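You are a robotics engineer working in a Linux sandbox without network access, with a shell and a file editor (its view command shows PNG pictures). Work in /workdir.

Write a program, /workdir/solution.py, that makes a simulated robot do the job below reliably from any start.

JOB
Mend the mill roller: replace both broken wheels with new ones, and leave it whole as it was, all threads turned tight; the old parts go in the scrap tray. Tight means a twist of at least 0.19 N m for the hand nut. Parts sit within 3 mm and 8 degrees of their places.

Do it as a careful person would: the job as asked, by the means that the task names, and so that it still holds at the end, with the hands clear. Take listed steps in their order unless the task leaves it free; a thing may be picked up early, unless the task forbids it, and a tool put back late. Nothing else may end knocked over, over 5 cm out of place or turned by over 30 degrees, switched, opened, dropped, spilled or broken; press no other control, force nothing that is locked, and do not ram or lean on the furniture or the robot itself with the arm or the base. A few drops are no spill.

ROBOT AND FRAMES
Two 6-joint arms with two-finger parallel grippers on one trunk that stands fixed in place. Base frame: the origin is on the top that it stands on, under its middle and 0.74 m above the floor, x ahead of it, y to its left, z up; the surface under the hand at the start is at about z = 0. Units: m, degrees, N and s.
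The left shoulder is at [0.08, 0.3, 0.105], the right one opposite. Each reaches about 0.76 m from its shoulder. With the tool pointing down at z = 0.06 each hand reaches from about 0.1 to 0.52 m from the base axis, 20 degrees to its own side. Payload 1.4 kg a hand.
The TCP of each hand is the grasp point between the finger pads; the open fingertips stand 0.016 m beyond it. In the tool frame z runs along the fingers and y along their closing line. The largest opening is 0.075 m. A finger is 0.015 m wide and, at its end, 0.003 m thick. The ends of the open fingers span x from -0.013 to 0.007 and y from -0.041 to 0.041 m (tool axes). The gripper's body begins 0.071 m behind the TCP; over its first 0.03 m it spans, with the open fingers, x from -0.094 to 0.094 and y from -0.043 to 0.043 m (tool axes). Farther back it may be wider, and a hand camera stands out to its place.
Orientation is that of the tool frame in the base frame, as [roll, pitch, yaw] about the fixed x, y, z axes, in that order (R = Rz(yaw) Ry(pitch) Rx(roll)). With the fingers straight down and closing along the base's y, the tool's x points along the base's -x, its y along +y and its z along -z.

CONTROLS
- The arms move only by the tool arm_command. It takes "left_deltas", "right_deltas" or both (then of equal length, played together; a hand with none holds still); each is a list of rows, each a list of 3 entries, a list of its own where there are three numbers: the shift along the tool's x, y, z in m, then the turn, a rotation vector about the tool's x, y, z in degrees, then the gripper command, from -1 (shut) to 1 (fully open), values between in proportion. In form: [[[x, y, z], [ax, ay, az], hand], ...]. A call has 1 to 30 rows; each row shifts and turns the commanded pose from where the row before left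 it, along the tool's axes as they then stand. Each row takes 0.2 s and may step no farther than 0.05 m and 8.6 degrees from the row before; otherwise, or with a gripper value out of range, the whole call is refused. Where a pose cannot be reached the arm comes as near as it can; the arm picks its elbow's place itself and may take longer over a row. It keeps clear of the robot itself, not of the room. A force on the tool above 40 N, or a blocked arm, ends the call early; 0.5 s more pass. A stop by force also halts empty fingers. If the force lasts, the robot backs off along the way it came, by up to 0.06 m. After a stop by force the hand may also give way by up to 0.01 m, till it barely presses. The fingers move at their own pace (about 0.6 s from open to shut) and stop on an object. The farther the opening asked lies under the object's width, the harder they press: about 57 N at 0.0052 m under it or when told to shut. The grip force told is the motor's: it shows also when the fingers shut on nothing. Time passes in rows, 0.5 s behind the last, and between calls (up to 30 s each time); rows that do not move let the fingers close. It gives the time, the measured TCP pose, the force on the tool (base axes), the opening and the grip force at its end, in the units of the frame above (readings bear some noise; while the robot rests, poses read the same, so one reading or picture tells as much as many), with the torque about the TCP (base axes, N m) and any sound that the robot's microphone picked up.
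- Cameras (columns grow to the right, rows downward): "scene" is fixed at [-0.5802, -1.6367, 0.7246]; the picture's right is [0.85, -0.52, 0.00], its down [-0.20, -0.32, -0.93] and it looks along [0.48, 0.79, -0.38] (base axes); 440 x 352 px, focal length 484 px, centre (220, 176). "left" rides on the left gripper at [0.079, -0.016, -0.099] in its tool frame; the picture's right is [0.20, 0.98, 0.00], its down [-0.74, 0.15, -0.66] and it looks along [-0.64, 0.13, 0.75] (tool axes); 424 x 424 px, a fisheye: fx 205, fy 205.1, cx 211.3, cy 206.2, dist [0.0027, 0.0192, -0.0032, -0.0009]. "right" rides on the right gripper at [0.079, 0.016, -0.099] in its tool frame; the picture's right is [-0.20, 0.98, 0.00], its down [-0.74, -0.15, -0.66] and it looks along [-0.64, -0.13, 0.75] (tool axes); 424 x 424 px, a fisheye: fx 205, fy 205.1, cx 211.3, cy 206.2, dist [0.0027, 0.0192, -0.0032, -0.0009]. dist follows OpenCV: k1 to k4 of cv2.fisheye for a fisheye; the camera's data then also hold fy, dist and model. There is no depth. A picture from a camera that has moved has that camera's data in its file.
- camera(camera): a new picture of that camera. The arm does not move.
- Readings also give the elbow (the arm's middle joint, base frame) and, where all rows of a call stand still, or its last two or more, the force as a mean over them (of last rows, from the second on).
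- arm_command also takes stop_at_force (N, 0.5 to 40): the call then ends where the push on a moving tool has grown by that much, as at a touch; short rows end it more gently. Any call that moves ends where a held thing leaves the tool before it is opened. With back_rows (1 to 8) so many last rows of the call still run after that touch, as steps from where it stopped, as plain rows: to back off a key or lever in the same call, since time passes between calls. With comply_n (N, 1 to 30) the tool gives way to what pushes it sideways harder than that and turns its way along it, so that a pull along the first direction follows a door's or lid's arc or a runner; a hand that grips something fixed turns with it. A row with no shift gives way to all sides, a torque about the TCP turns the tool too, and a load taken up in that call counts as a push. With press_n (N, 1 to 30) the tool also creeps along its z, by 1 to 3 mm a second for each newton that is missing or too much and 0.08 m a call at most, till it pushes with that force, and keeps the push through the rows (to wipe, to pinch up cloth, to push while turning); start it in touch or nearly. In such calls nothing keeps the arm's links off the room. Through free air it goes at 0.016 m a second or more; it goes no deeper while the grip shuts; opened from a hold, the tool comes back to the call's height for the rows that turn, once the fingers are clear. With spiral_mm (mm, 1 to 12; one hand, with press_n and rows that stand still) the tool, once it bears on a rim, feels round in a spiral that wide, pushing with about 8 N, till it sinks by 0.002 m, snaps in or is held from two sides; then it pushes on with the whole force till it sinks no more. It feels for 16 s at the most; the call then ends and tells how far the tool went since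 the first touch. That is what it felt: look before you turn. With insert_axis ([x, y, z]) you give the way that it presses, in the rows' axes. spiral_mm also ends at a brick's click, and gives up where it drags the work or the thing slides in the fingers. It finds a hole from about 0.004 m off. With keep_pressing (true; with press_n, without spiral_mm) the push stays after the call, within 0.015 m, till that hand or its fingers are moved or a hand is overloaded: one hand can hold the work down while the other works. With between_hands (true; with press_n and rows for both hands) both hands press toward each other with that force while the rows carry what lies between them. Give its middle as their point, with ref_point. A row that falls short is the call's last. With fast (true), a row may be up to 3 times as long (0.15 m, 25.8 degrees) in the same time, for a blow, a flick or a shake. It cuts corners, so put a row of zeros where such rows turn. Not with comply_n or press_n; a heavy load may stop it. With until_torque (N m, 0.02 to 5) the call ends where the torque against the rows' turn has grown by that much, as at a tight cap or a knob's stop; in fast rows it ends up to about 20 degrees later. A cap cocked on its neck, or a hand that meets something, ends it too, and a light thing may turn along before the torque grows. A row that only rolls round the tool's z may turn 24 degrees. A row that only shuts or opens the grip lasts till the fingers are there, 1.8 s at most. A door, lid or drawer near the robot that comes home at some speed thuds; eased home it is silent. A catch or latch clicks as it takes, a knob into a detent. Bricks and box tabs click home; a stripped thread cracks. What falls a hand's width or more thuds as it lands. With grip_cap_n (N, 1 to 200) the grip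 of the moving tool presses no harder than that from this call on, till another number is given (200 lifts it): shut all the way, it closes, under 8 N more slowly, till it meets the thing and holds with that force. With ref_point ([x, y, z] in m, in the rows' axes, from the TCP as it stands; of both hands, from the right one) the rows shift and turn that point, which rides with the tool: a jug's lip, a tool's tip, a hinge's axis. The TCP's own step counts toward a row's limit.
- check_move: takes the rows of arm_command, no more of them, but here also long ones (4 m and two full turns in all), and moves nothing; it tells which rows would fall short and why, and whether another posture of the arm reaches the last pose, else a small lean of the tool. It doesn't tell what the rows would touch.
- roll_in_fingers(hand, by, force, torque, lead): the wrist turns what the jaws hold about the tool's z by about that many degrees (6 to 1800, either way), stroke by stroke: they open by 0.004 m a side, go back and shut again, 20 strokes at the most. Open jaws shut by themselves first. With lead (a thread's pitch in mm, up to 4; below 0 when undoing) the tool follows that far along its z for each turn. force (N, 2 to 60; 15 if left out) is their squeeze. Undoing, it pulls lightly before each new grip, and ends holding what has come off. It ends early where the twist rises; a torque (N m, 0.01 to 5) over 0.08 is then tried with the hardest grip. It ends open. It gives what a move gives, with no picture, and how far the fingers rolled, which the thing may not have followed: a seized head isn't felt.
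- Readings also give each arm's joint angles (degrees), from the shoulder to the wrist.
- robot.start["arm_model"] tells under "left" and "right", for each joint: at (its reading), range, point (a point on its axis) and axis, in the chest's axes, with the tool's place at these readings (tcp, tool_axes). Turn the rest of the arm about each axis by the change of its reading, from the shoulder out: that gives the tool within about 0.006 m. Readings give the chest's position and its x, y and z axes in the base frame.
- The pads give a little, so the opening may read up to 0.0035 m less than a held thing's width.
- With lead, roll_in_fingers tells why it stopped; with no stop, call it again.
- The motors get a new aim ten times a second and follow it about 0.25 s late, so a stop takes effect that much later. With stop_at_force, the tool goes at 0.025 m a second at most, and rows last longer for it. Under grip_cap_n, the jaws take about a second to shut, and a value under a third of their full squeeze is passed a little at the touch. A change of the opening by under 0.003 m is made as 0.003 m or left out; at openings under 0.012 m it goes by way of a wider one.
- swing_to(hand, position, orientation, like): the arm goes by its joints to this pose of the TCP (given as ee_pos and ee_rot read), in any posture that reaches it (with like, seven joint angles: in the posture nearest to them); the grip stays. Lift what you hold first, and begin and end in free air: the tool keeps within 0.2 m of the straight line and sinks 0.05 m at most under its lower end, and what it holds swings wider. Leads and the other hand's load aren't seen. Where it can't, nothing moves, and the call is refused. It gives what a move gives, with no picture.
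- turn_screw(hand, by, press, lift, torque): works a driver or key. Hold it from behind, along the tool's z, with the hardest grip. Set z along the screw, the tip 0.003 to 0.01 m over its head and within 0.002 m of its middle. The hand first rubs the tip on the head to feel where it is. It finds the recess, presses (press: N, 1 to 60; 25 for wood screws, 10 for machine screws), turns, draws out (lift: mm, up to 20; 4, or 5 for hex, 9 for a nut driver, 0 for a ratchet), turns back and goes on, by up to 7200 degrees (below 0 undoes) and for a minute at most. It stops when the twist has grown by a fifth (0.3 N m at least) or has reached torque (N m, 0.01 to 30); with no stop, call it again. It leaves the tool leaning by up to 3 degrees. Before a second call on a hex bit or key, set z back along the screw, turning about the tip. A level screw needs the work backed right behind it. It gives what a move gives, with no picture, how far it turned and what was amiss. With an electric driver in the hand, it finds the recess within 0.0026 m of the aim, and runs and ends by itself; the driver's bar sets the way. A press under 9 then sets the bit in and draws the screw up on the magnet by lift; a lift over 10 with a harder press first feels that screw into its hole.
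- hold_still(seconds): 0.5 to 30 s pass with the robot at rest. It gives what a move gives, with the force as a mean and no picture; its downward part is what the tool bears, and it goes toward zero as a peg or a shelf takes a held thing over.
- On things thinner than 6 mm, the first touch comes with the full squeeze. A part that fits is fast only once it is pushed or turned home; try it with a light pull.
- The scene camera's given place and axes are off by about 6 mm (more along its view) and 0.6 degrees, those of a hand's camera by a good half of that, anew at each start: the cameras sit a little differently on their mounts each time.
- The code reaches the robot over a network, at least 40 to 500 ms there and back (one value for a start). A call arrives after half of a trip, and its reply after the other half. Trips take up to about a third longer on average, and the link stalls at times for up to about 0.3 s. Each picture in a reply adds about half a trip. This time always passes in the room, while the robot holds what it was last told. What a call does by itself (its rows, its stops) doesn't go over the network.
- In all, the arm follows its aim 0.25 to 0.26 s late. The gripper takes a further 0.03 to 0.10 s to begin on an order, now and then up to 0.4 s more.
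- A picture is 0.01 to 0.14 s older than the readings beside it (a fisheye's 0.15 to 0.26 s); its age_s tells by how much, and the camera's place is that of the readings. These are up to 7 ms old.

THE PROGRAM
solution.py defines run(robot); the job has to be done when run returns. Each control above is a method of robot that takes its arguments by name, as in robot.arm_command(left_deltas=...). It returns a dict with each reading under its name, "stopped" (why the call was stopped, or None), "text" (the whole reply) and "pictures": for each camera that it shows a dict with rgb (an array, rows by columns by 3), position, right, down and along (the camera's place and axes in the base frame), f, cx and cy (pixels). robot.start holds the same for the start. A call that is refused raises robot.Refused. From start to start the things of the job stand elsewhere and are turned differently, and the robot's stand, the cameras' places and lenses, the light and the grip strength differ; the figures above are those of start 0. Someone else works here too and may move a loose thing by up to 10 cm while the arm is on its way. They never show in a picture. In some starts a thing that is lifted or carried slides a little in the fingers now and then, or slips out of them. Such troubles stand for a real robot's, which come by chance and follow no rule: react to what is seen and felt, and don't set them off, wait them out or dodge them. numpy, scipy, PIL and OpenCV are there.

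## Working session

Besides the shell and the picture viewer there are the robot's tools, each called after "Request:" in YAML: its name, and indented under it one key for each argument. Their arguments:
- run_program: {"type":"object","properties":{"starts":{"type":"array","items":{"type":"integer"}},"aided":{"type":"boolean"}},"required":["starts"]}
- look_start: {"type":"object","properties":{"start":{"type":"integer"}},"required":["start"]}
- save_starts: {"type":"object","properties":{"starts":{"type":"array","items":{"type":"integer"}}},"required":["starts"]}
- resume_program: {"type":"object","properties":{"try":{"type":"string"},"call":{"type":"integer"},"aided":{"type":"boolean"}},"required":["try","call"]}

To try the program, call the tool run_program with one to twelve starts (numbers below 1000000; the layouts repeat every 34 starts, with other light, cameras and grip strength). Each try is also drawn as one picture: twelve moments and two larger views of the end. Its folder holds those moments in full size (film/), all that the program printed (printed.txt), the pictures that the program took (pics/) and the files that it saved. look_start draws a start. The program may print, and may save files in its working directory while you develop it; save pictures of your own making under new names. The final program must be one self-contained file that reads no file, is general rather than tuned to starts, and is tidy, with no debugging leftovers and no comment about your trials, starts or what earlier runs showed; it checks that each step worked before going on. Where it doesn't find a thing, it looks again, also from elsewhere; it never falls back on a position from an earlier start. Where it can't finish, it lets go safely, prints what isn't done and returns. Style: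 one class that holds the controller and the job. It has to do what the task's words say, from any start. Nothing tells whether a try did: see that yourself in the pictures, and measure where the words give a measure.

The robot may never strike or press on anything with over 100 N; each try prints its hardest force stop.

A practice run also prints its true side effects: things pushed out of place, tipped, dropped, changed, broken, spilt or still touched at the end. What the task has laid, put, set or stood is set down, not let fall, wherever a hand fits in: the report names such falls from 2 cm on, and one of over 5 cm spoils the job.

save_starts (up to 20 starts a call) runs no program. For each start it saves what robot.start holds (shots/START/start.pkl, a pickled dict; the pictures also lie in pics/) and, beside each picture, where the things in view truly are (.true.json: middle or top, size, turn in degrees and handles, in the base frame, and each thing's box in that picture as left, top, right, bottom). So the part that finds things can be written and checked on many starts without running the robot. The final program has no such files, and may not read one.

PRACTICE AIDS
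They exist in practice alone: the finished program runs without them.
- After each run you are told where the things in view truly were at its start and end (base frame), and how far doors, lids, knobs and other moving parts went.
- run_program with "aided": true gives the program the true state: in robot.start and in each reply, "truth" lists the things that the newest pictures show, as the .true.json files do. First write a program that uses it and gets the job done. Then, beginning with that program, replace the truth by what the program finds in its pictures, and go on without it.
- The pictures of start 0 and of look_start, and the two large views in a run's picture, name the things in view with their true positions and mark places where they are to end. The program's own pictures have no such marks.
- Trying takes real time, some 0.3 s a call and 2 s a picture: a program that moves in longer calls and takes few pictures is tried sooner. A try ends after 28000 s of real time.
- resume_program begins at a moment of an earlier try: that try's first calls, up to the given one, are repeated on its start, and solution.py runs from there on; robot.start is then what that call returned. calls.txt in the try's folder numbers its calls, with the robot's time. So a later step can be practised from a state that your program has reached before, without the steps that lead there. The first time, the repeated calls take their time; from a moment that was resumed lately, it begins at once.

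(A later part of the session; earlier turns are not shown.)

View /workdir/pics/scenes.png

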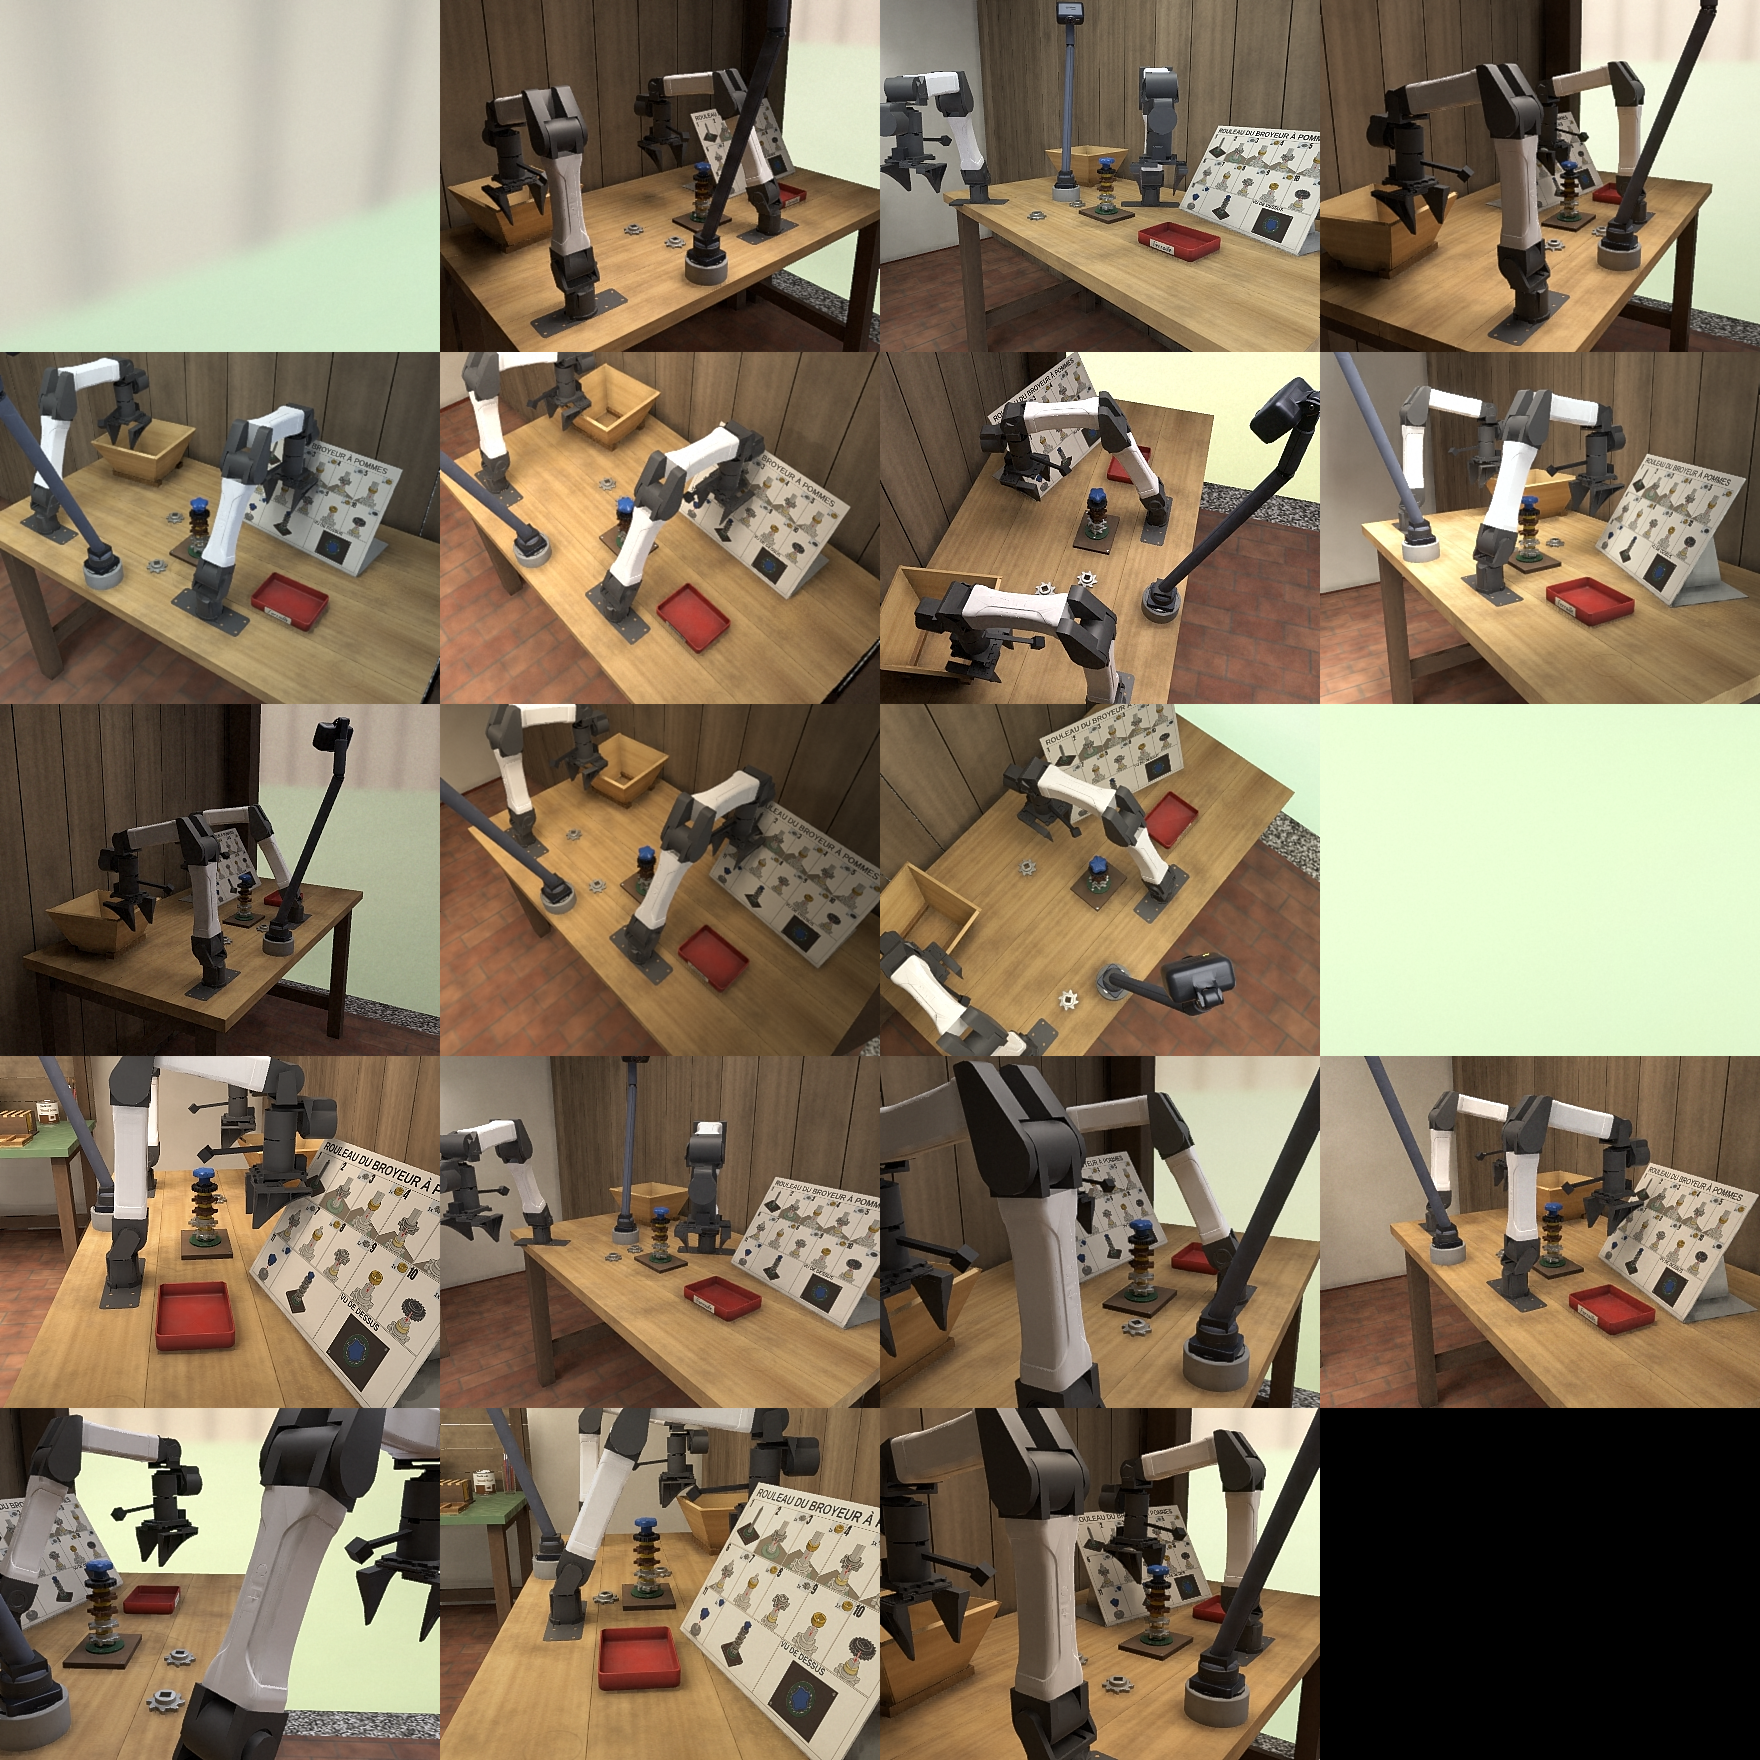

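View /workdir/pics/rights.png

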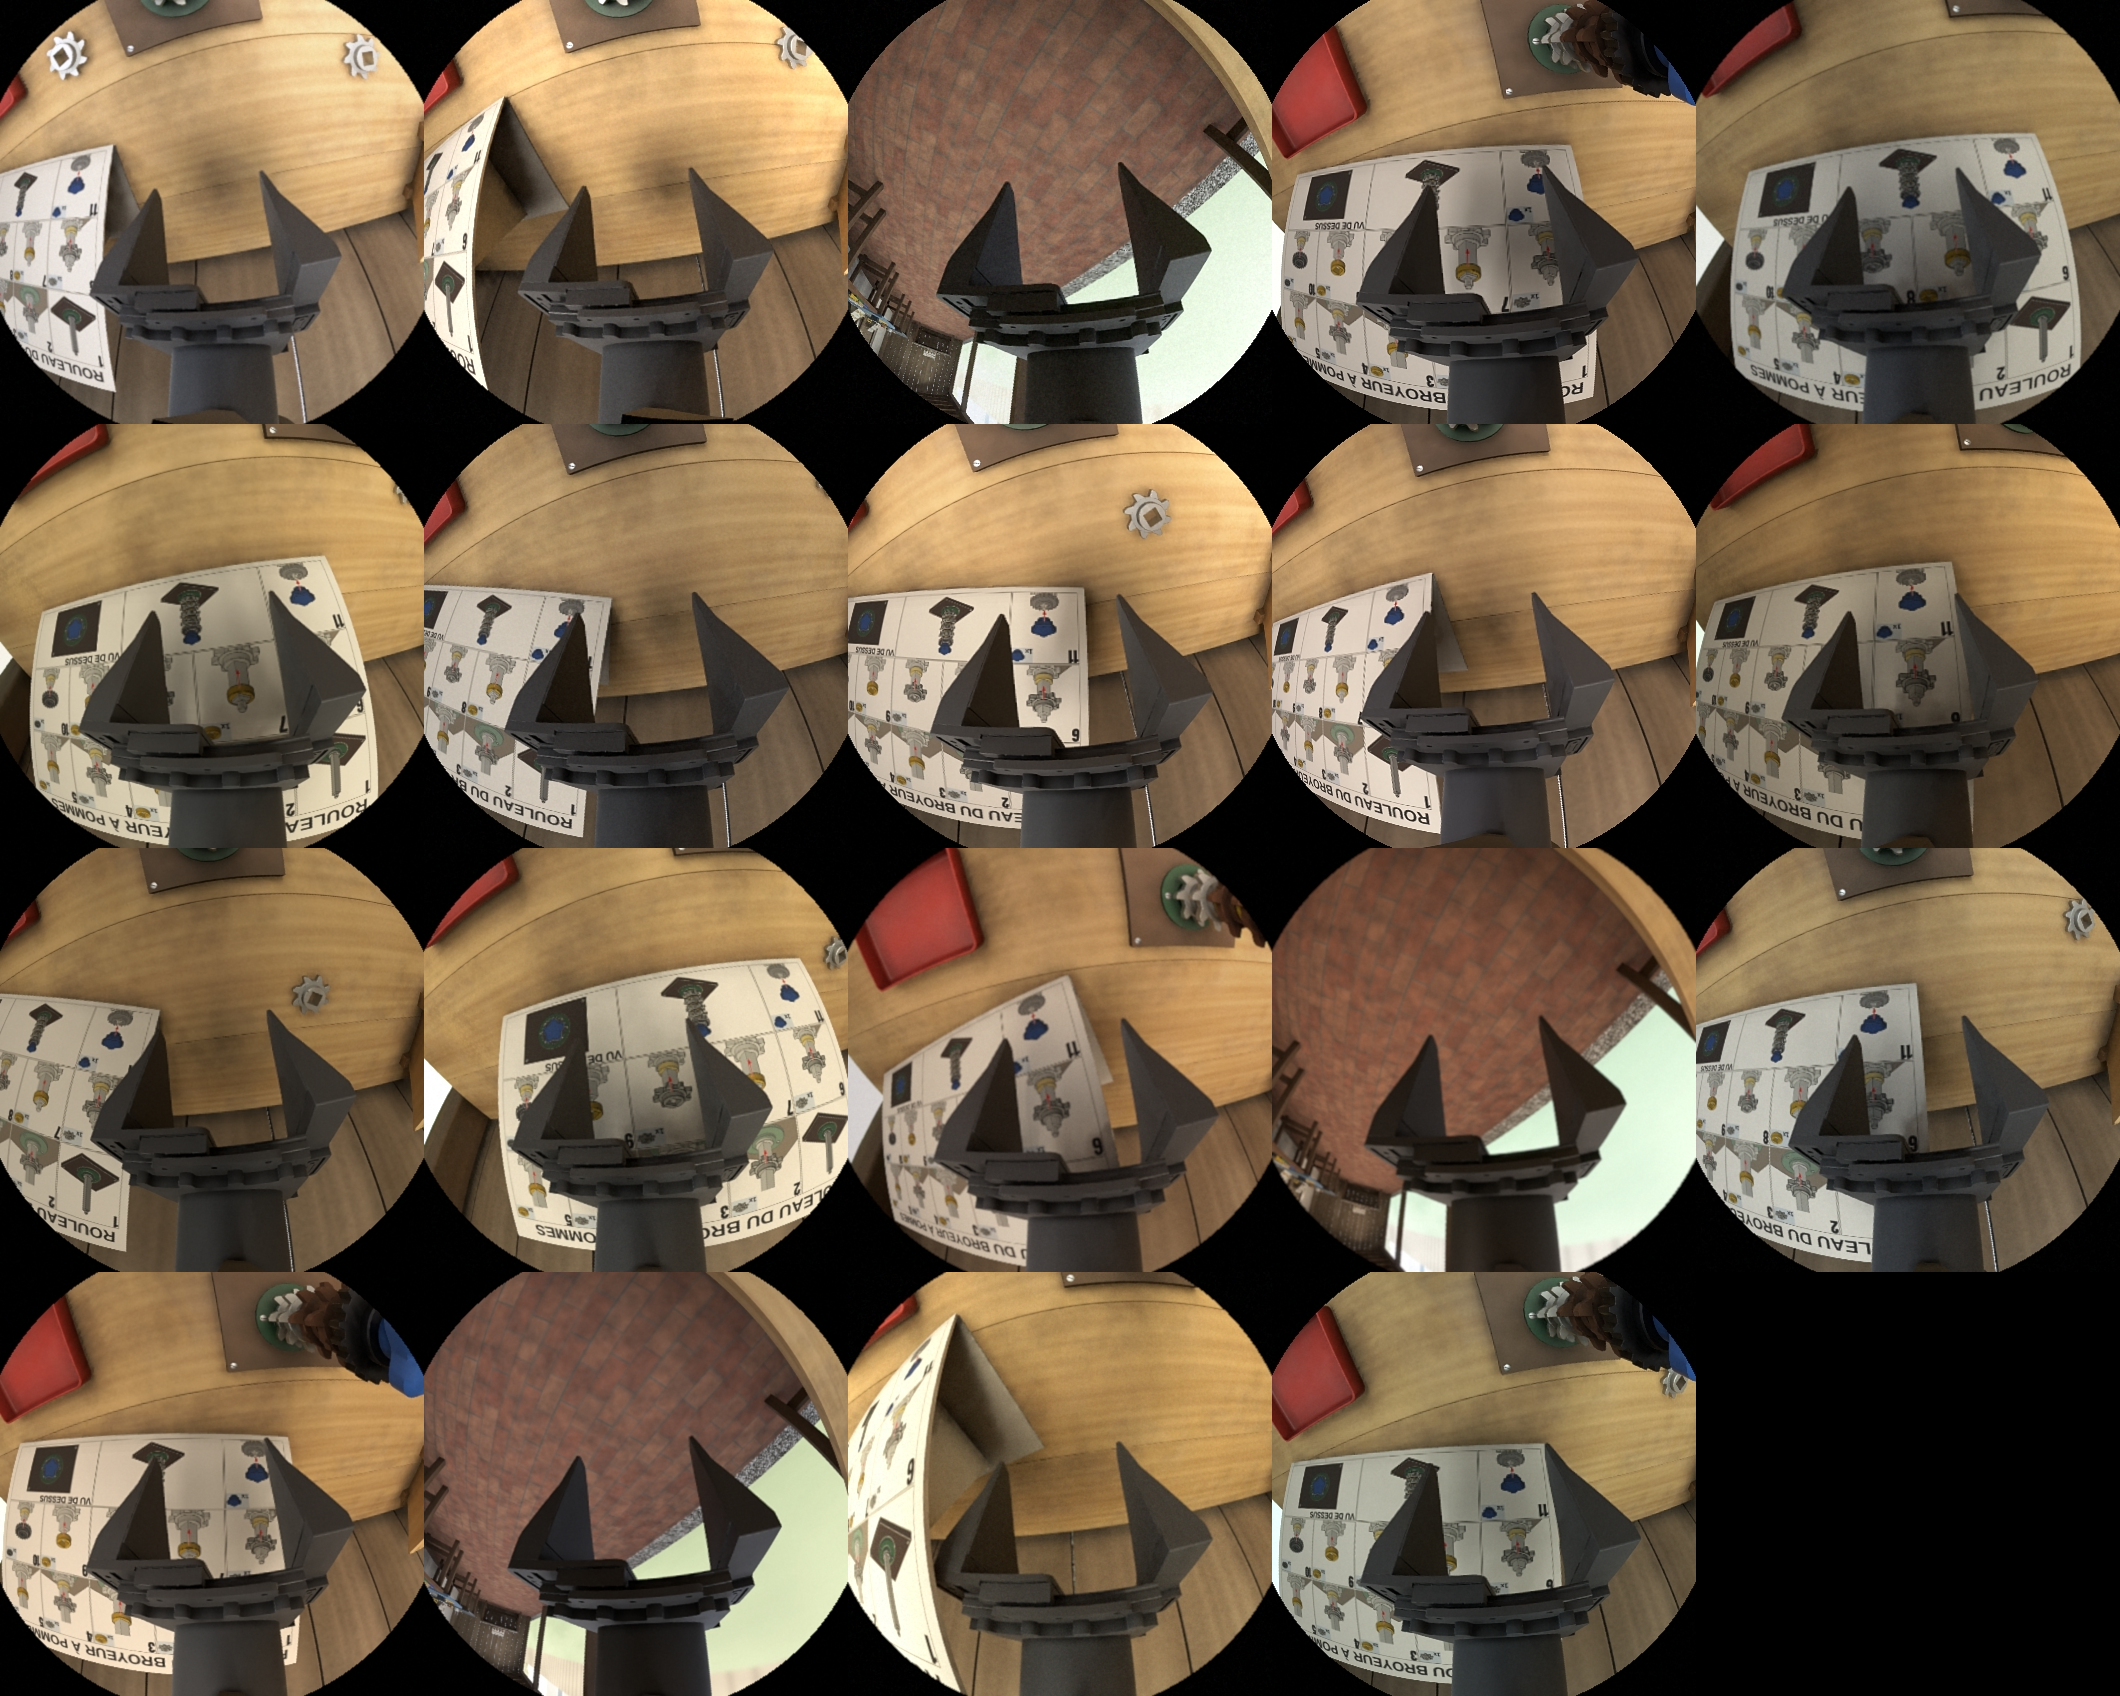

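```bash
cd /workdir; python3 -c "
import json,glob,pickle
for s in range(20):
    try: 
        th={}
        for c in ['scene','left','right']:
            t=json.load(open(f'shots/{s}/pics/000_{c}.true.json'))
            for x in t['things']:
                k=(x['name'],str(x.get('centre',x.get('top'))))
                if k not in th: th[k]=x
        d=pickle.load(open(f'shots/{s}/start.pkl','rb'))
        print('---',s, d['right_ee_pos'],d['right_ee_rot'],d['right_joint angles'],d['left_ee_pos'],d['left_ee_rot'])
        if s in (2,3):
          for k,x in th.items(): print('  ',{a:b for a,b in x.items() if a not in ('box',)})
        else:
          print('   ', '; '.join(f\"{x['name']} {x.get('centre',x.get('top'))} {x.get('yaw')}\" for x in th.values()))
    except Exception as e: print(s,e)
"
```

```text
--- 0 [0.3873, -0.2197, 0.1325] [179.7, -0.1, -179.4] [12.1, 24.5, 0.0, 73.1, 82.5, 89.7, 11.5] [0.3075, 0.2974, 0.1327] [-179.8, 0.1, -179.8]
    crusher wheel [0.225, -0.2, 0.034] -90.0; crusher wheel [0.225, -0.2, 0.061] -90.0; crusher wheel [0.328, -0.011, 0.009] 100.0; crusher wheel [0.242, -0.338, 0.009] 6.0; broken wheel [0.225, -0.2, 0.088] -90.0; broken wheel [0.225, -0.2, 0.115] -90.0; apple mill hopper [0.5, 0.24, 0.072] -82.0; leaflet [0.425, -0.56, 0.133] -101.0; scrap tray [0.19, -0.5, 0.015] -90.0
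--- 1 [0.3883, -0.2189, 0.1313] [179.6, 0.1, -179.8] [12.1, 24.4, 0.0, 73.3, 82.0, 89.6, 11.9] [0.307, 0.2972, 0.1361] [-179.6, 0.0, -179.8]
    crusher wheel [0.225, -0.2, 0.034] -90.0; crusher wheel [0.225, -0.2, 0.061] -90.0; crusher wheel [0.165, -0.046, 0.009] 174.0; crusher wheel [0.301, -0.008, 0.009] 81.0; drive gear [0.225, -0.2, 0.141] -90.0; hand nut [0.223, -0.2, 0.163] -90.0; broken wheel [0.225, -0.2, 0.088] -90.0; broken wheel [0.225, -0.2, 0.115] -90.0; apple mill hopper [0.5, 0.24, 0.072] -82.0; leaflet [0.406, -0.566, 0.133] -86.0; scrap tray [0.19, -0.5, 0.015] -90.0
--- 2 [0.3982, -0.2974, 0.131] [179.7, 0.2, 179.8] [0.2, 24.7, 0.0, 73.0, 82.1, 89.7, 0.5] [0.3968, 0.2971, 0.1321] [-179.7, -0.2, -179.7]
   {'name': 'crusher wheel', 'centre': [0.194, 0.159, 0.034], 'size': [0.058, 0.058, 0.017], 'yaw': 45.0, 'tilt': 0, 'foot_top_z': [0.026, 0.043]}
   {'name': 'crusher wheel', 'centre': [0.194, 0.159, 0.061], 'size': [0.058, 0.058, 0.017], 'yaw': 45.0, 'tilt': 0, 'foot_top_z': [0.053, 0.07]}
   {'name': 'crusher wheel', 'centre': [0.093, 0.054, 0.009], 'size': [0.058, 0.058, 0.017], 'yaw': -16.0, 'tilt': 0, 'foot_top_z': [0.0, 0.017]}
   {'name': 'crusher wheel', 'centre': [0.235, -0.048, 0.009], 'size': [0.058, 0.058, 0.017], 'yaw': 17.0, 'tilt': 0, 'foot_top_z': [0.0, 0.017]}
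   {'name': 'drive gear', 'centre': [0.194, 0.159, 0.141], 'size': [0.056, 0.056, 0.015], 'yaw': 45.0, 'tilt': 0, 'foot_top_z': [0.133, 0.148]}
   {'name': 'hand nut', 'centre': [0.196, 0.158, 0.163], 'size': [0.048, 0.046, 0.028], 'yaw': 45.0, 'tilt': 0, 'foot_top_z': [0.149, 0.177]}
   {'name': 'broken wheel', 'centre': [0.194, 0.159, 0.088], 'size': [0.058, 0.058, 0.017], 'yaw': 45.0, 'tilt': 0, 'foot_top_z': [0.08, 0.097]}
   {'name': 'broken wheel', 'centre': [0.194, 0.159, 0.115], 'size': [0.058, 0.058, 0.017], 'yaw': 45.0, 'tilt': 0, 'foot_top_z': [0.106, 0.123]}
   {'name': 'scrap', 'top': [0.431, 0.346, 0.004], 'size': [0.154, 0.114], 'yaw': 45.0}
   {'name': 'scrap tray', 'centre': [0.431, 0.346, 0.015], 'size': [0.16, 0.12, 0.03], 'yaw': 45.0, 'tilt': 0, 'foot_top_z': [0.0, 0.03]}
   {'name': 'leaflet', 'centre': [0.248, 0.577, 0.133], 'size': [0.42, 0.193, 0.265], 'yaw': 30.0, 'tilt': 0, 'foot_top_z': [0.0, 0.265]}
--- 3 [0.3064, -0.2976, 0.1307] [179.8, -0.1, 179.9] [0.3, 4.0, 0.0, 99.2, 76.9, 89.8, 0.5] [0.3061, 0.2978, 0.1409] [-179.9, -0.2, -179.7]
   {'name': 'crusher wheel', 'centre': [0.225, -0.2, 0.034], 'size': [0.058, 0.058, 0.017], 'yaw': -90.0, 'tilt': 0, 'foot_top_z': [0.026, 0.043]}
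   {'name': 'crusher wheel', 'centre': [0.225, -0.2, 0.061], 'size': [0.058, 0.058, 0.017], 'yaw': -90.0, 'tilt': 0, 'foot_top_z': [0.053, 0.07]}
   {'name': 'crusher wheel', 'centre': [0.104, -0.154, 0.009], 'size': [0.058, 0.058, 0.017], 'yaw': 36.0, 'tilt': 0, 'foot_top_z': [0.0, 0.017]}
   {'name': 'crusher wheel', 'centre': [0.174, -0.007, 0.009], 'size': [0.058, 0.058, 0.017], 'yaw': 112.0, 'tilt': 0, 'foot_top_z': [0.0, 0.017]}
   {'name': 'drive gear', 'centre': [0.225, -0.2, 0.141], 'size': [0.056, 0.056, 0.015], 'yaw': -90.0, 'tilt': 0, 'foot_top_z': [0.133, 0.148]}
   {'name': 'hand nut', 'centre': [0.223, -0.2, 0.163], 'size': [0.048, 0.046, 0.028], 'yaw': -90.0, 'tilt': 0, 'foot_top_z': [0.149, 0.177]}
   {'name': 'broken wheel', 'centre': [0.225, -0.2, 0.088], 'size': [0.058, 0.058, 0.017], 'yaw': -90.0, 'tilt': 0, 'foot_top_z': [0.08, 0.097]}
   {'name': 'broken wheel', 'centre': [0.225, -0.2, 0.115], 'size': [0.058, 0.058, 0.017], 'yaw': -90.0, 'tilt': 0, 'foot_top_z': [0.106, 0.123]}
   {'name': 'scrap', 'top': [0.19, -0.5, 0.004], 'size': [0.154, 0.114], 'yaw': -90.0}
   {'name': 'leaflet', 'centre': [0.412, -0.419, 0.133], 'size': [0.42, 0.193, 0.265], 'yaw': -99.0, 'tilt': 0, 'foot_top_z': [0.0, 0.265]}
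   {'name': 'apple mill hopper', 'centre': [0.5, 0.24, 0.072], 'size': [0.264, 0.264, 0.143], 'yaw': -82.0, 'tilt': 0, 'foot_top_z': [0.0, 0.143]}
   {'name': 'scrap tray', 'centre': [0.19, -0.5, 0.015], 'size': [0.16, 0.12, 0.03], 'yaw': -90.0, 'tilt': 0, 'foot_top_z': [0.0, 0.03]}
--- 4 [0.3991, -0.2971, 0.1311] [179.7, 0.3, 179.9] [0.3, 24.8, 0.0, 72.8, 82.1, 89.7, 0.4] [0.3968, 0.2976, 0.1482] [-179.7, -0.1, -179.6]
    crusher wheel [0.225, -0.15, 0.034] -90.0; crusher wheel [0.225, -0.15, 0.061] -90.0; crusher wheel [0.11, -0.088, 0.009] -43.0; crusher wheel [0.317, 0.017, 0.009] -148.0; drive gear [0.225, -0.15, 0.141] -90.0; hand nut [0.223, -0.15, 0.163] -90.0; broken wheel [0.225, -0.15, 0.088] -90.0; broken wheel [0.225, -0.15, 0.115] -90.0; scrap [0.19, -0.45, 0.004] -90.0; leaflet [0.499, -0.35, 0.133] -97.0; apple mill hopper [0.5, 0.29, 0.072] -82.0; scrap tray [0.19, -0.45, 0.015] -90.0
--- 5 [0.3995, -0.2968, 0.1307] [179.6, 0.4, 179.7] [0.3, 24.8, 0.0, 72.9, 81.9, 89.6, 0.6] [0.3087, 0.2974, 0.1311] [-179.8, 0.5, -179.7]
    crusher wheel [0.225, -0.15, 0.034] -90.0; crusher wheel [0.225, -0.15, 0.061] -90.0; crusher wheel [0.314, -0.021, 0.009] 30.0; crusher wheel [0.323, 0.073, 0.009] 162.0; drive gear [0.225, -0.15, 0.141] -90.0; hand nut [0.223, -0.15, 0.163] -90.0; broken wheel [0.225, -0.15, 0.088] -90.0; broken wheel [0.225, -0.15, 0.115] -90.0; scrap [0.19, -0.45, 0.004] -90.0; leaflet [0.514, -0.365, 0.133] -90.0; apple mill hopper [0.5, 0.29, 0.072] -82.0; scrap tray [0.19, -0.45, 0.015] -90.0
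--- 6 [0.3895, -0.2189, 0.1309] [179.6, 0.4, -179.6] [12.1, 24.5, 0.0, 73.3, 81.7, 89.7, 11.8] [0.3076, 0.2973, 0.1307] [-179.6, 0.2, -179.7]
    crusher wheel [0.225, -0.2, 0.034] -90.0; crusher wheel [0.225, -0.2, 0.061] -90.0; crusher wheel [0.31, 0.032, 0.009] 36.0; crusher wheel [0.209, -0.031, 0.009] 178.0; drive gear [0.225, -0.2, 0.141] -90.0; hand nut [0.223, -0.2, 0.163] -90.0; broken wheel [0.225, -0.2, 0.088] -90.0; broken wheel [0.225, -0.2, 0.115] -90.0; scrap [0.19, -0.5, 0.004] -90.0; apple mill hopper [0.5, 0.24, 0.072] -82.0; leaflet [0.451, -0.502, 0.133] -111.0; scrap tray [0.19, -0.5, 0.015] -90.0
7 [Errno 2] No such file or directory: 'shots/7/pics/000_scene.true.json'
--- 8 [0.3876, -0.2195, 0.1323] [179.6, -0.1, -179.6] [12.1, 24.5, 0.0, 73.1, 82.5, 89.6, 11.7] [0.3072, 0.2976, 0.1325] [-179.7, 0.1, -179.8]
    crusher wheel [0.225, -0.2, 0.034] -90.0; crusher wheel [0.225, -0.2, 0.061] -90.0; crusher wheel [0.227, -0.082, 0.009] -102.0; spacer [0.225, -0.2, 0.101] -90.0; crusher wheel [0.368, -0.108, 0.009] -62.0; spacer [0.225, -0.2, 0.128] -90.0; drive gear [0.225, -0.2, 0.141] -90.0; hand nut [0.223, -0.2, 0.163] -90.0; broken wheel [0.225, -0.2, 0.088] -90.0; broken wheel [0.225, -0.2, 0.115] -90.0; scrap [0.19, -0.5, 0.004] -90.0; apple mill hopper [0.5, 0.24, 0.072] -82.0; leaflet [0.479, -0.425, 0.133] -107.0; scrap tray [0.19, -0.5, 0.015] -90.0
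--- 9 [0.3894, -0.219, 0.1308] [179.6, 0.4, -179.8] [12.1, 24.5, 0.0, 73.3, 81.7, 89.7, 11.9] [0.3071, 0.2974, 0.1306] [-179.7, 0.1, -179.8]
    crusher wheel [0.225, -0.2, 0.034] -90.0; crusher wheel [0.225, -0.2, 0.061] -90.0; crusher wheel [0.118, -0.147, 0.009] 56.0; crusher wheel [0.184, 0.027, 0.009] 29.0; drive gear [0.225, -0.2, 0.141] -90.0; hand nut [0.223, -0.2, 0.163] -86.0; broken wheel [0.225, -0.2, 0.088] -90.0; broken wheel [0.225, -0.2, 0.115] -90.0; scrap [0.19, -0.5, 0.004] -90.0; apple mill hopper [0.5, 0.24, 0.072] -82.0; leaflet [0.49, -0.498, 0.133] -91.0; scrap tray [0.19, -0.5, 0.015] -90.0
--- 10 [0.3994, -0.2981, 0.1307] [-179.9, 0.4, 179.6] [0.2, 24.8, 0.0, 72.9, 81.8, 90.1, 0.6] [0.3077, 0.2975, 0.1281] [-179.7, 0.2, -179.8]
    crusher wheel [0.225, -0.15, 0.034] -90.0; crusher wheel [0.225, -0.15, 0.061] -90.0; crusher wheel [0.118, -0.034, 0.009] 76.0; crusher wheel [0.199, 0.207, 0.009] -132.0; drive gear [0.225, -0.15, 0.141] -90.0; hand nut [0.223, -0.15, 0.163] -90.0; broken wheel [0.225, -0.15, 0.088] -90.0; broken wheel [0.225, -0.15, 0.115] -90.0; scrap [0.19, -0.45, 0.004] -90.0; leaflet [0.488, -0.463, 0.133] -94.0; apple mill hopper [0.5, 0.29, 0.072] -82.0; scrap tray [0.19, -0.45, 0.015] -90.0
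--- 11 [0.3895, -0.2191, 0.1309] [179.6, 0.4, -179.8] [12.1, 24.5, 0.0, 73.3, 81.7, 89.7, 11.9] [0.3075, 0.2974, 0.1312] [-179.8, 0.1, -179.8]
    crusher wheel [0.225, -0.2, 0.034] -90.0; crusher wheel [0.225, -0.2, 0.061] -90.0; crusher wheel [0.067, 0.118, 0.009] -62.0; crusher wheel [0.427, -0.098, 0.009] -23.0; drive gear [0.225, -0.2, 0.141] -90.0; hand nut [0.223, -0.2, 0.163] -90.0; broken wheel [0.225, -0.2, 0.088] -90.0; broken wheel [0.225, -0.2, 0.115] -90.0; scrap [0.19, -0.5, 0.004] -90.0; apple mill hopper [0.5, 0.24, 0.072] -82.0; leaflet [0.435, -0.526, 0.133] -111.0; scrap tray [0.19, -0.5, 0.015] -90.0
--- 12 [0.3974, -0.2974, 0.1318] [179.7, -0.1, 179.9] [0.3, 24.9, 0.0, 72.6, 82.6, 89.7, 0.4] [0.3968, 0.2982, 0.1474] [-179.8, -0.1, -179.7]
    crusher wheel [0.407, 0.015, 0.009] 116.0; crusher wheel [0.263, 0.073, 0.009] 9.0; scrap [0.19, -0.45, 0.004] -90.0; leaflet [0.5, -0.28, 0.133] -93.0; apple mill hopper [0.5, 0.29, 0.072] -82.0; scrap tray [0.19, -0.45, 0.015] -90.0
--- 13 [0.3072, -0.2977, 0.1307] [179.8, 0.1, 179.8] [0.3, 4.0, 0.0, 99.1, 76.8, 89.8, 0.5] [0.3068, 0.2979, 0.1332] [-179.9, 0.0, -179.7]
    crusher wheel [0.225, -0.15, 0.034] -90.0; spacer [0.225, -0.15, 0.048] -90.0; crusher wheel [0.225, -0.15, 0.061] -90.0; spacer [0.225, -0.15, 0.075] -90.0; crusher wheel [0.218, -0.016, 0.009] 90.0; spacer [0.225, -0.15, 0.101] -90.0; crusher wheel [0.275, 0.156, 0.009] 74.0; spacer [0.225, -0.15, 0.128] -90.0; drive gear [0.225, -0.15, 0.141] -90.0; hand nut [0.223, -0.15, 0.163] -90.0; broken wheel [0.225, -0.15, 0.088] -90.0; broken wheel [0.225, -0.15, 0.115] -90.0; scrap [0.19, -0.45, 0.004] -90.0; apple mill hopper [0.5, 0.29, 0.072] -82.0; leaflet [0.447, -0.473, 0.133] -76.0; scrap tray [0.19, -0.45, 0.015] -90.0
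--- 14 [0.3979, -0.2975, 0.1313] [179.7, 0.1, 179.8] [0.3, 24.8, 0.0, 72.8, 82.3, 89.7, 0.4] [0.3986, 0.2971, 0.1319] [-179.7, 0.2, -179.7]
    crusher wheel [0.194, 0.159, 0.034] 45.0; crusher wheel [0.194, 0.159, 0.061] 45.0; crusher wheel [0.185, 0.003, 0.009] 86.0; crusher wheel [0.101, 0.057, 0.009] 89.0; drive gear [0.194, 0.159, 0.141] 45.0; hand nut [0.196, 0.158, 0.163] 45.0; broken wheel [0.194, 0.159, 0.088] 45.0; broken wheel [0.194, 0.159, 0.115] 45.0; scrap [0.431, 0.346, 0.004] 45.0; scrap tray [0.431, 0.346, 0.015] 45.0; leaflet [0.29, 0.573, 0.133] 33.0
--- 15 [0.3885, -0.2191, 0.1312] [179.7, 0.2, -179.6] [12.2, 24.5, 0.0, 73.3, 81.9, 89.7, 11.8] [0.307, 0.2973, 0.1315] [-179.8, 0.0, -179.8]
    crusher wheel [0.225, -0.2, 0.034] -90.0; spacer [0.225, -0.2, 0.048] -90.0; crusher wheel [0.225, -0.2, 0.061] -90.0; spacer [0.225, -0.2, 0.075] -90.0; crusher wheel [0.173, -0.074, 0.009] -34.0; spacer [0.225, -0.2, 0.101] -90.0; crusher wheel [0.326, 0.019, 0.009] 35.0; spacer [0.225, -0.2, 0.128] -90.0; drive gear [0.225, -0.2, 0.141] -90.0; hand nut [0.223, -0.2, 0.163] -90.0; broken wheel [0.225, -0.2, 0.088] -90.0; broken wheel [0.225, -0.2, 0.115] -90.0; scrap [0.19, -0.5, 0.004] -90.0; apple mill hopper [0.5, 0.24, 0.072] -82.0; leaflet [0.464, -0.431, 0.133] -97.0; scrap tray [0.19, -0.5, 0.015] -90.0
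--- 16 [0.3059, -0.2975, 0.1306] [179.9, -0.3, 179.6] [0.3, 4.1, 0.0, 99.2, 77.1, 89.9, 0.7] [0.3074, 0.2976, 0.1305] [-179.8, 0.2, -179.7]
    crusher wheel [0.225, -0.2, 0.034] -90.0; crusher wheel [0.225, -0.2, 0.061] -90.0; crusher wheel [0.154, -0.053, 0.009] -32.0; crusher wheel [0.123, -0.166, 0.009] 18.0; drive gear [0.225, -0.2, 0.141] -90.0; hand nut [0.223, -0.2, 0.163] -90.0; broken wheel [0.225, -0.2, 0.088] -90.0; broken wheel [0.225, -0.2, 0.115] -90.0; scrap [0.19, -0.5, 0.004] -90.0; leaflet [0.429, -0.423, 0.133] -102.0; apple mill hopper [0.5, 0.24, 0.072] -82.0; scrap tray [0.19, -0.5, 0.015] -90.0
--- 17 [0.3985, -0.2972, 0.1353] [179.8, 0.3, 179.8] [0.3, 24.9, 0.0, 71.6, 83.2, 89.8, 0.5] [0.3986, 0.2972, 0.1346] [-179.8, 0.2, -179.7]
    crusher wheel [0.194, 0.159, 0.034] 45.0; spacer [0.194, 0.159, 0.048] 45.0; crusher wheel [0.194, 0.159, 0.061] 45.0; spacer [0.194, 0.159, 0.075] 45.0; crusher wheel [0.169, -0.071, 0.009] -46.0; spacer [0.194, 0.159, 0.101] 45.0; crusher wheel [0.277, 0.035, 0.009] 134.0; spacer [0.194, 0.159, 0.128] 45.0; drive gear [0.194, 0.159, 0.141] 45.0; hand nut [0.196, 0.158, 0.163] 45.0; broken wheel [0.194, 0.159, 0.088] 45.0; broken wheel [0.194, 0.159, 0.115] 45.0; scrap [0.431, 0.346, 0.004] 45.0; scrap tray [0.431, 0.346, 0.015] 45.0; leaflet [0.247, 0.558, 0.133] 29.0
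--- 18 [0.3984, -0.2972, 0.1311] [179.8, 0.2, 179.7] [0.3, 24.8, 0.0, 72.8, 82.1, 89.8, 0.5] [0.3068, 0.2971, 0.1339] [-179.7, 0.0, -179.7]
    crusher wheel [0.225, -0.2, 0.034] -90.0; spacer [0.225, -0.2, 0.048] -90.0; crusher wheel [0.225, -0.2, 0.061] -90.0; spacer [0.225, -0.2, 0.075] -90.0; crusher wheel [0.134, -0.204, 0.009] -57.0; spacer [0.225, -0.2, 0.101] -90.0; crusher wheel [0.27, -0.032, 0.009] 5.0; spacer [0.225, -0.2, 0.128] -90.0; drive gear [0.225, -0.2, 0.141] -90.0; hand nut [0.223, -0.2, 0.163] -90.0; broken wheel [0.225, -0.2, 0.088] -90.0; broken wheel [0.225, -0.2, 0.115] -90.0; scrap [0.19, -0.5, 0.004] -90.0; apple mill hopper [0.5, 0.24, 0.072] -82.0; leaflet [0.422, -0.556, 0.133] -75.0; scrap tray [0.19, -0.5, 0.015] -90.0
--- 19 [0.3063, -0.2973, 0.1307] [179.6, -0.1, 179.8] [0.3, 4.0, 0.0, 99.1, 76.9, 89.6, 0.5] [0.305, 0.297, 0.144] [-179.6, -0.4, -179.9]
    crusher wheel [0.225, -0.2, 0.034] -90.0; spacer [0.225, -0.2, 0.048] -90.0; crusher wheel [0.225, -0.2, 0.061] -90.0; spacer [0.225, -0.2, 0.075] -90.0; crusher wheel [0.312, -0.021, 0.009] -42.0; spacer [0.225, -0.2, 0.101] -90.0; crusher wheel [0.176, 0.021, 0.009] -148.0; spacer [0.225, -0.2, 0.128] -90.0; drive gear [0.225, -0.2, 0.141] -90.0; hand nut [0.223, -0.2, 0.163] -90.0; broken wheel [0.225, -0.2, 0.088] -90.0; broken wheel [0.225, -0.2, 0.115] -90.0; scrap [0.19, -0.5, 0.004] -90.0; leaflet [0.428, -0.457, 0.133] -103.0; apple mill hopper [0.5, 0.24, 0.072] -82.0; scrap tray [0.19, -0.5, 0.015] -90.0
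```

Request:
save_starts:
  starts: [20,21,22,23,24,25,26,27,28,29,30,31,32,33,34,41]

```text
shots/20: start.pkl, pics/000_scene.true.json, pics/000_right.true.json, pics/000_left.true.json
shots/21: start.pkl, pics/000_scene.true.json, pics/000_right.true.json, pics/000_left.true.json
shots/22: start.pkl, pics/000_scene.true.json, pics/000_right.true.json, pics/000_left.true.json
shots/23: start.pkl, pics/000_scene.true.json, pics/000_right.true.json, pics/000_left.true.json
shots/24: start.pkl, pics/000_scene.true.json, pics/000_right.true.json, pics/000_left.true.json
shots/25: start.pkl, pics/000_scene.true.json, pics/000_right.true.json, pics/000_left.true.json
shots/26: start.pkl, pics/000_scene.true.json, pics/000_right.true.json, pics/000_left.true.json
shots/27: start.pkl, pics/000_scene.true.json, pics/000_right.true.json, pics/000_left.true.json
shots/28: start.pkl, pics/000_scene.true.json, pics/000_right.true.json, pics/000_left.true.json
shots/29: start.pkl, pics/000_scene.true.json, pics/000_right.true.json, pics/000_left.true.json
shots/30: start.pkl, pics/000_scene.true.json, pics/000_right.true.json, pics/000_left.true.json
shots/31: start.pkl, pics/000_scene.true.json, pics/000_right.true.json, pics/000_left.true.json
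shots/32: start.pkl, pics/000_scene.true.json, pics/000_right.true.json, pics/000_left.true.json
shots/33: start.pkl, pics/000_scene.true.json, pics/000_right.true.json, pics/000_left.true.json
shots/34: start.pkl, pics/000_scene.true.json, pics/000_right.true.json, pics/000_left.true.json
shots/41: start.pkl, pics/000_scene.true.json, pics/000_right.true.json, pics/000_left.true.json
```

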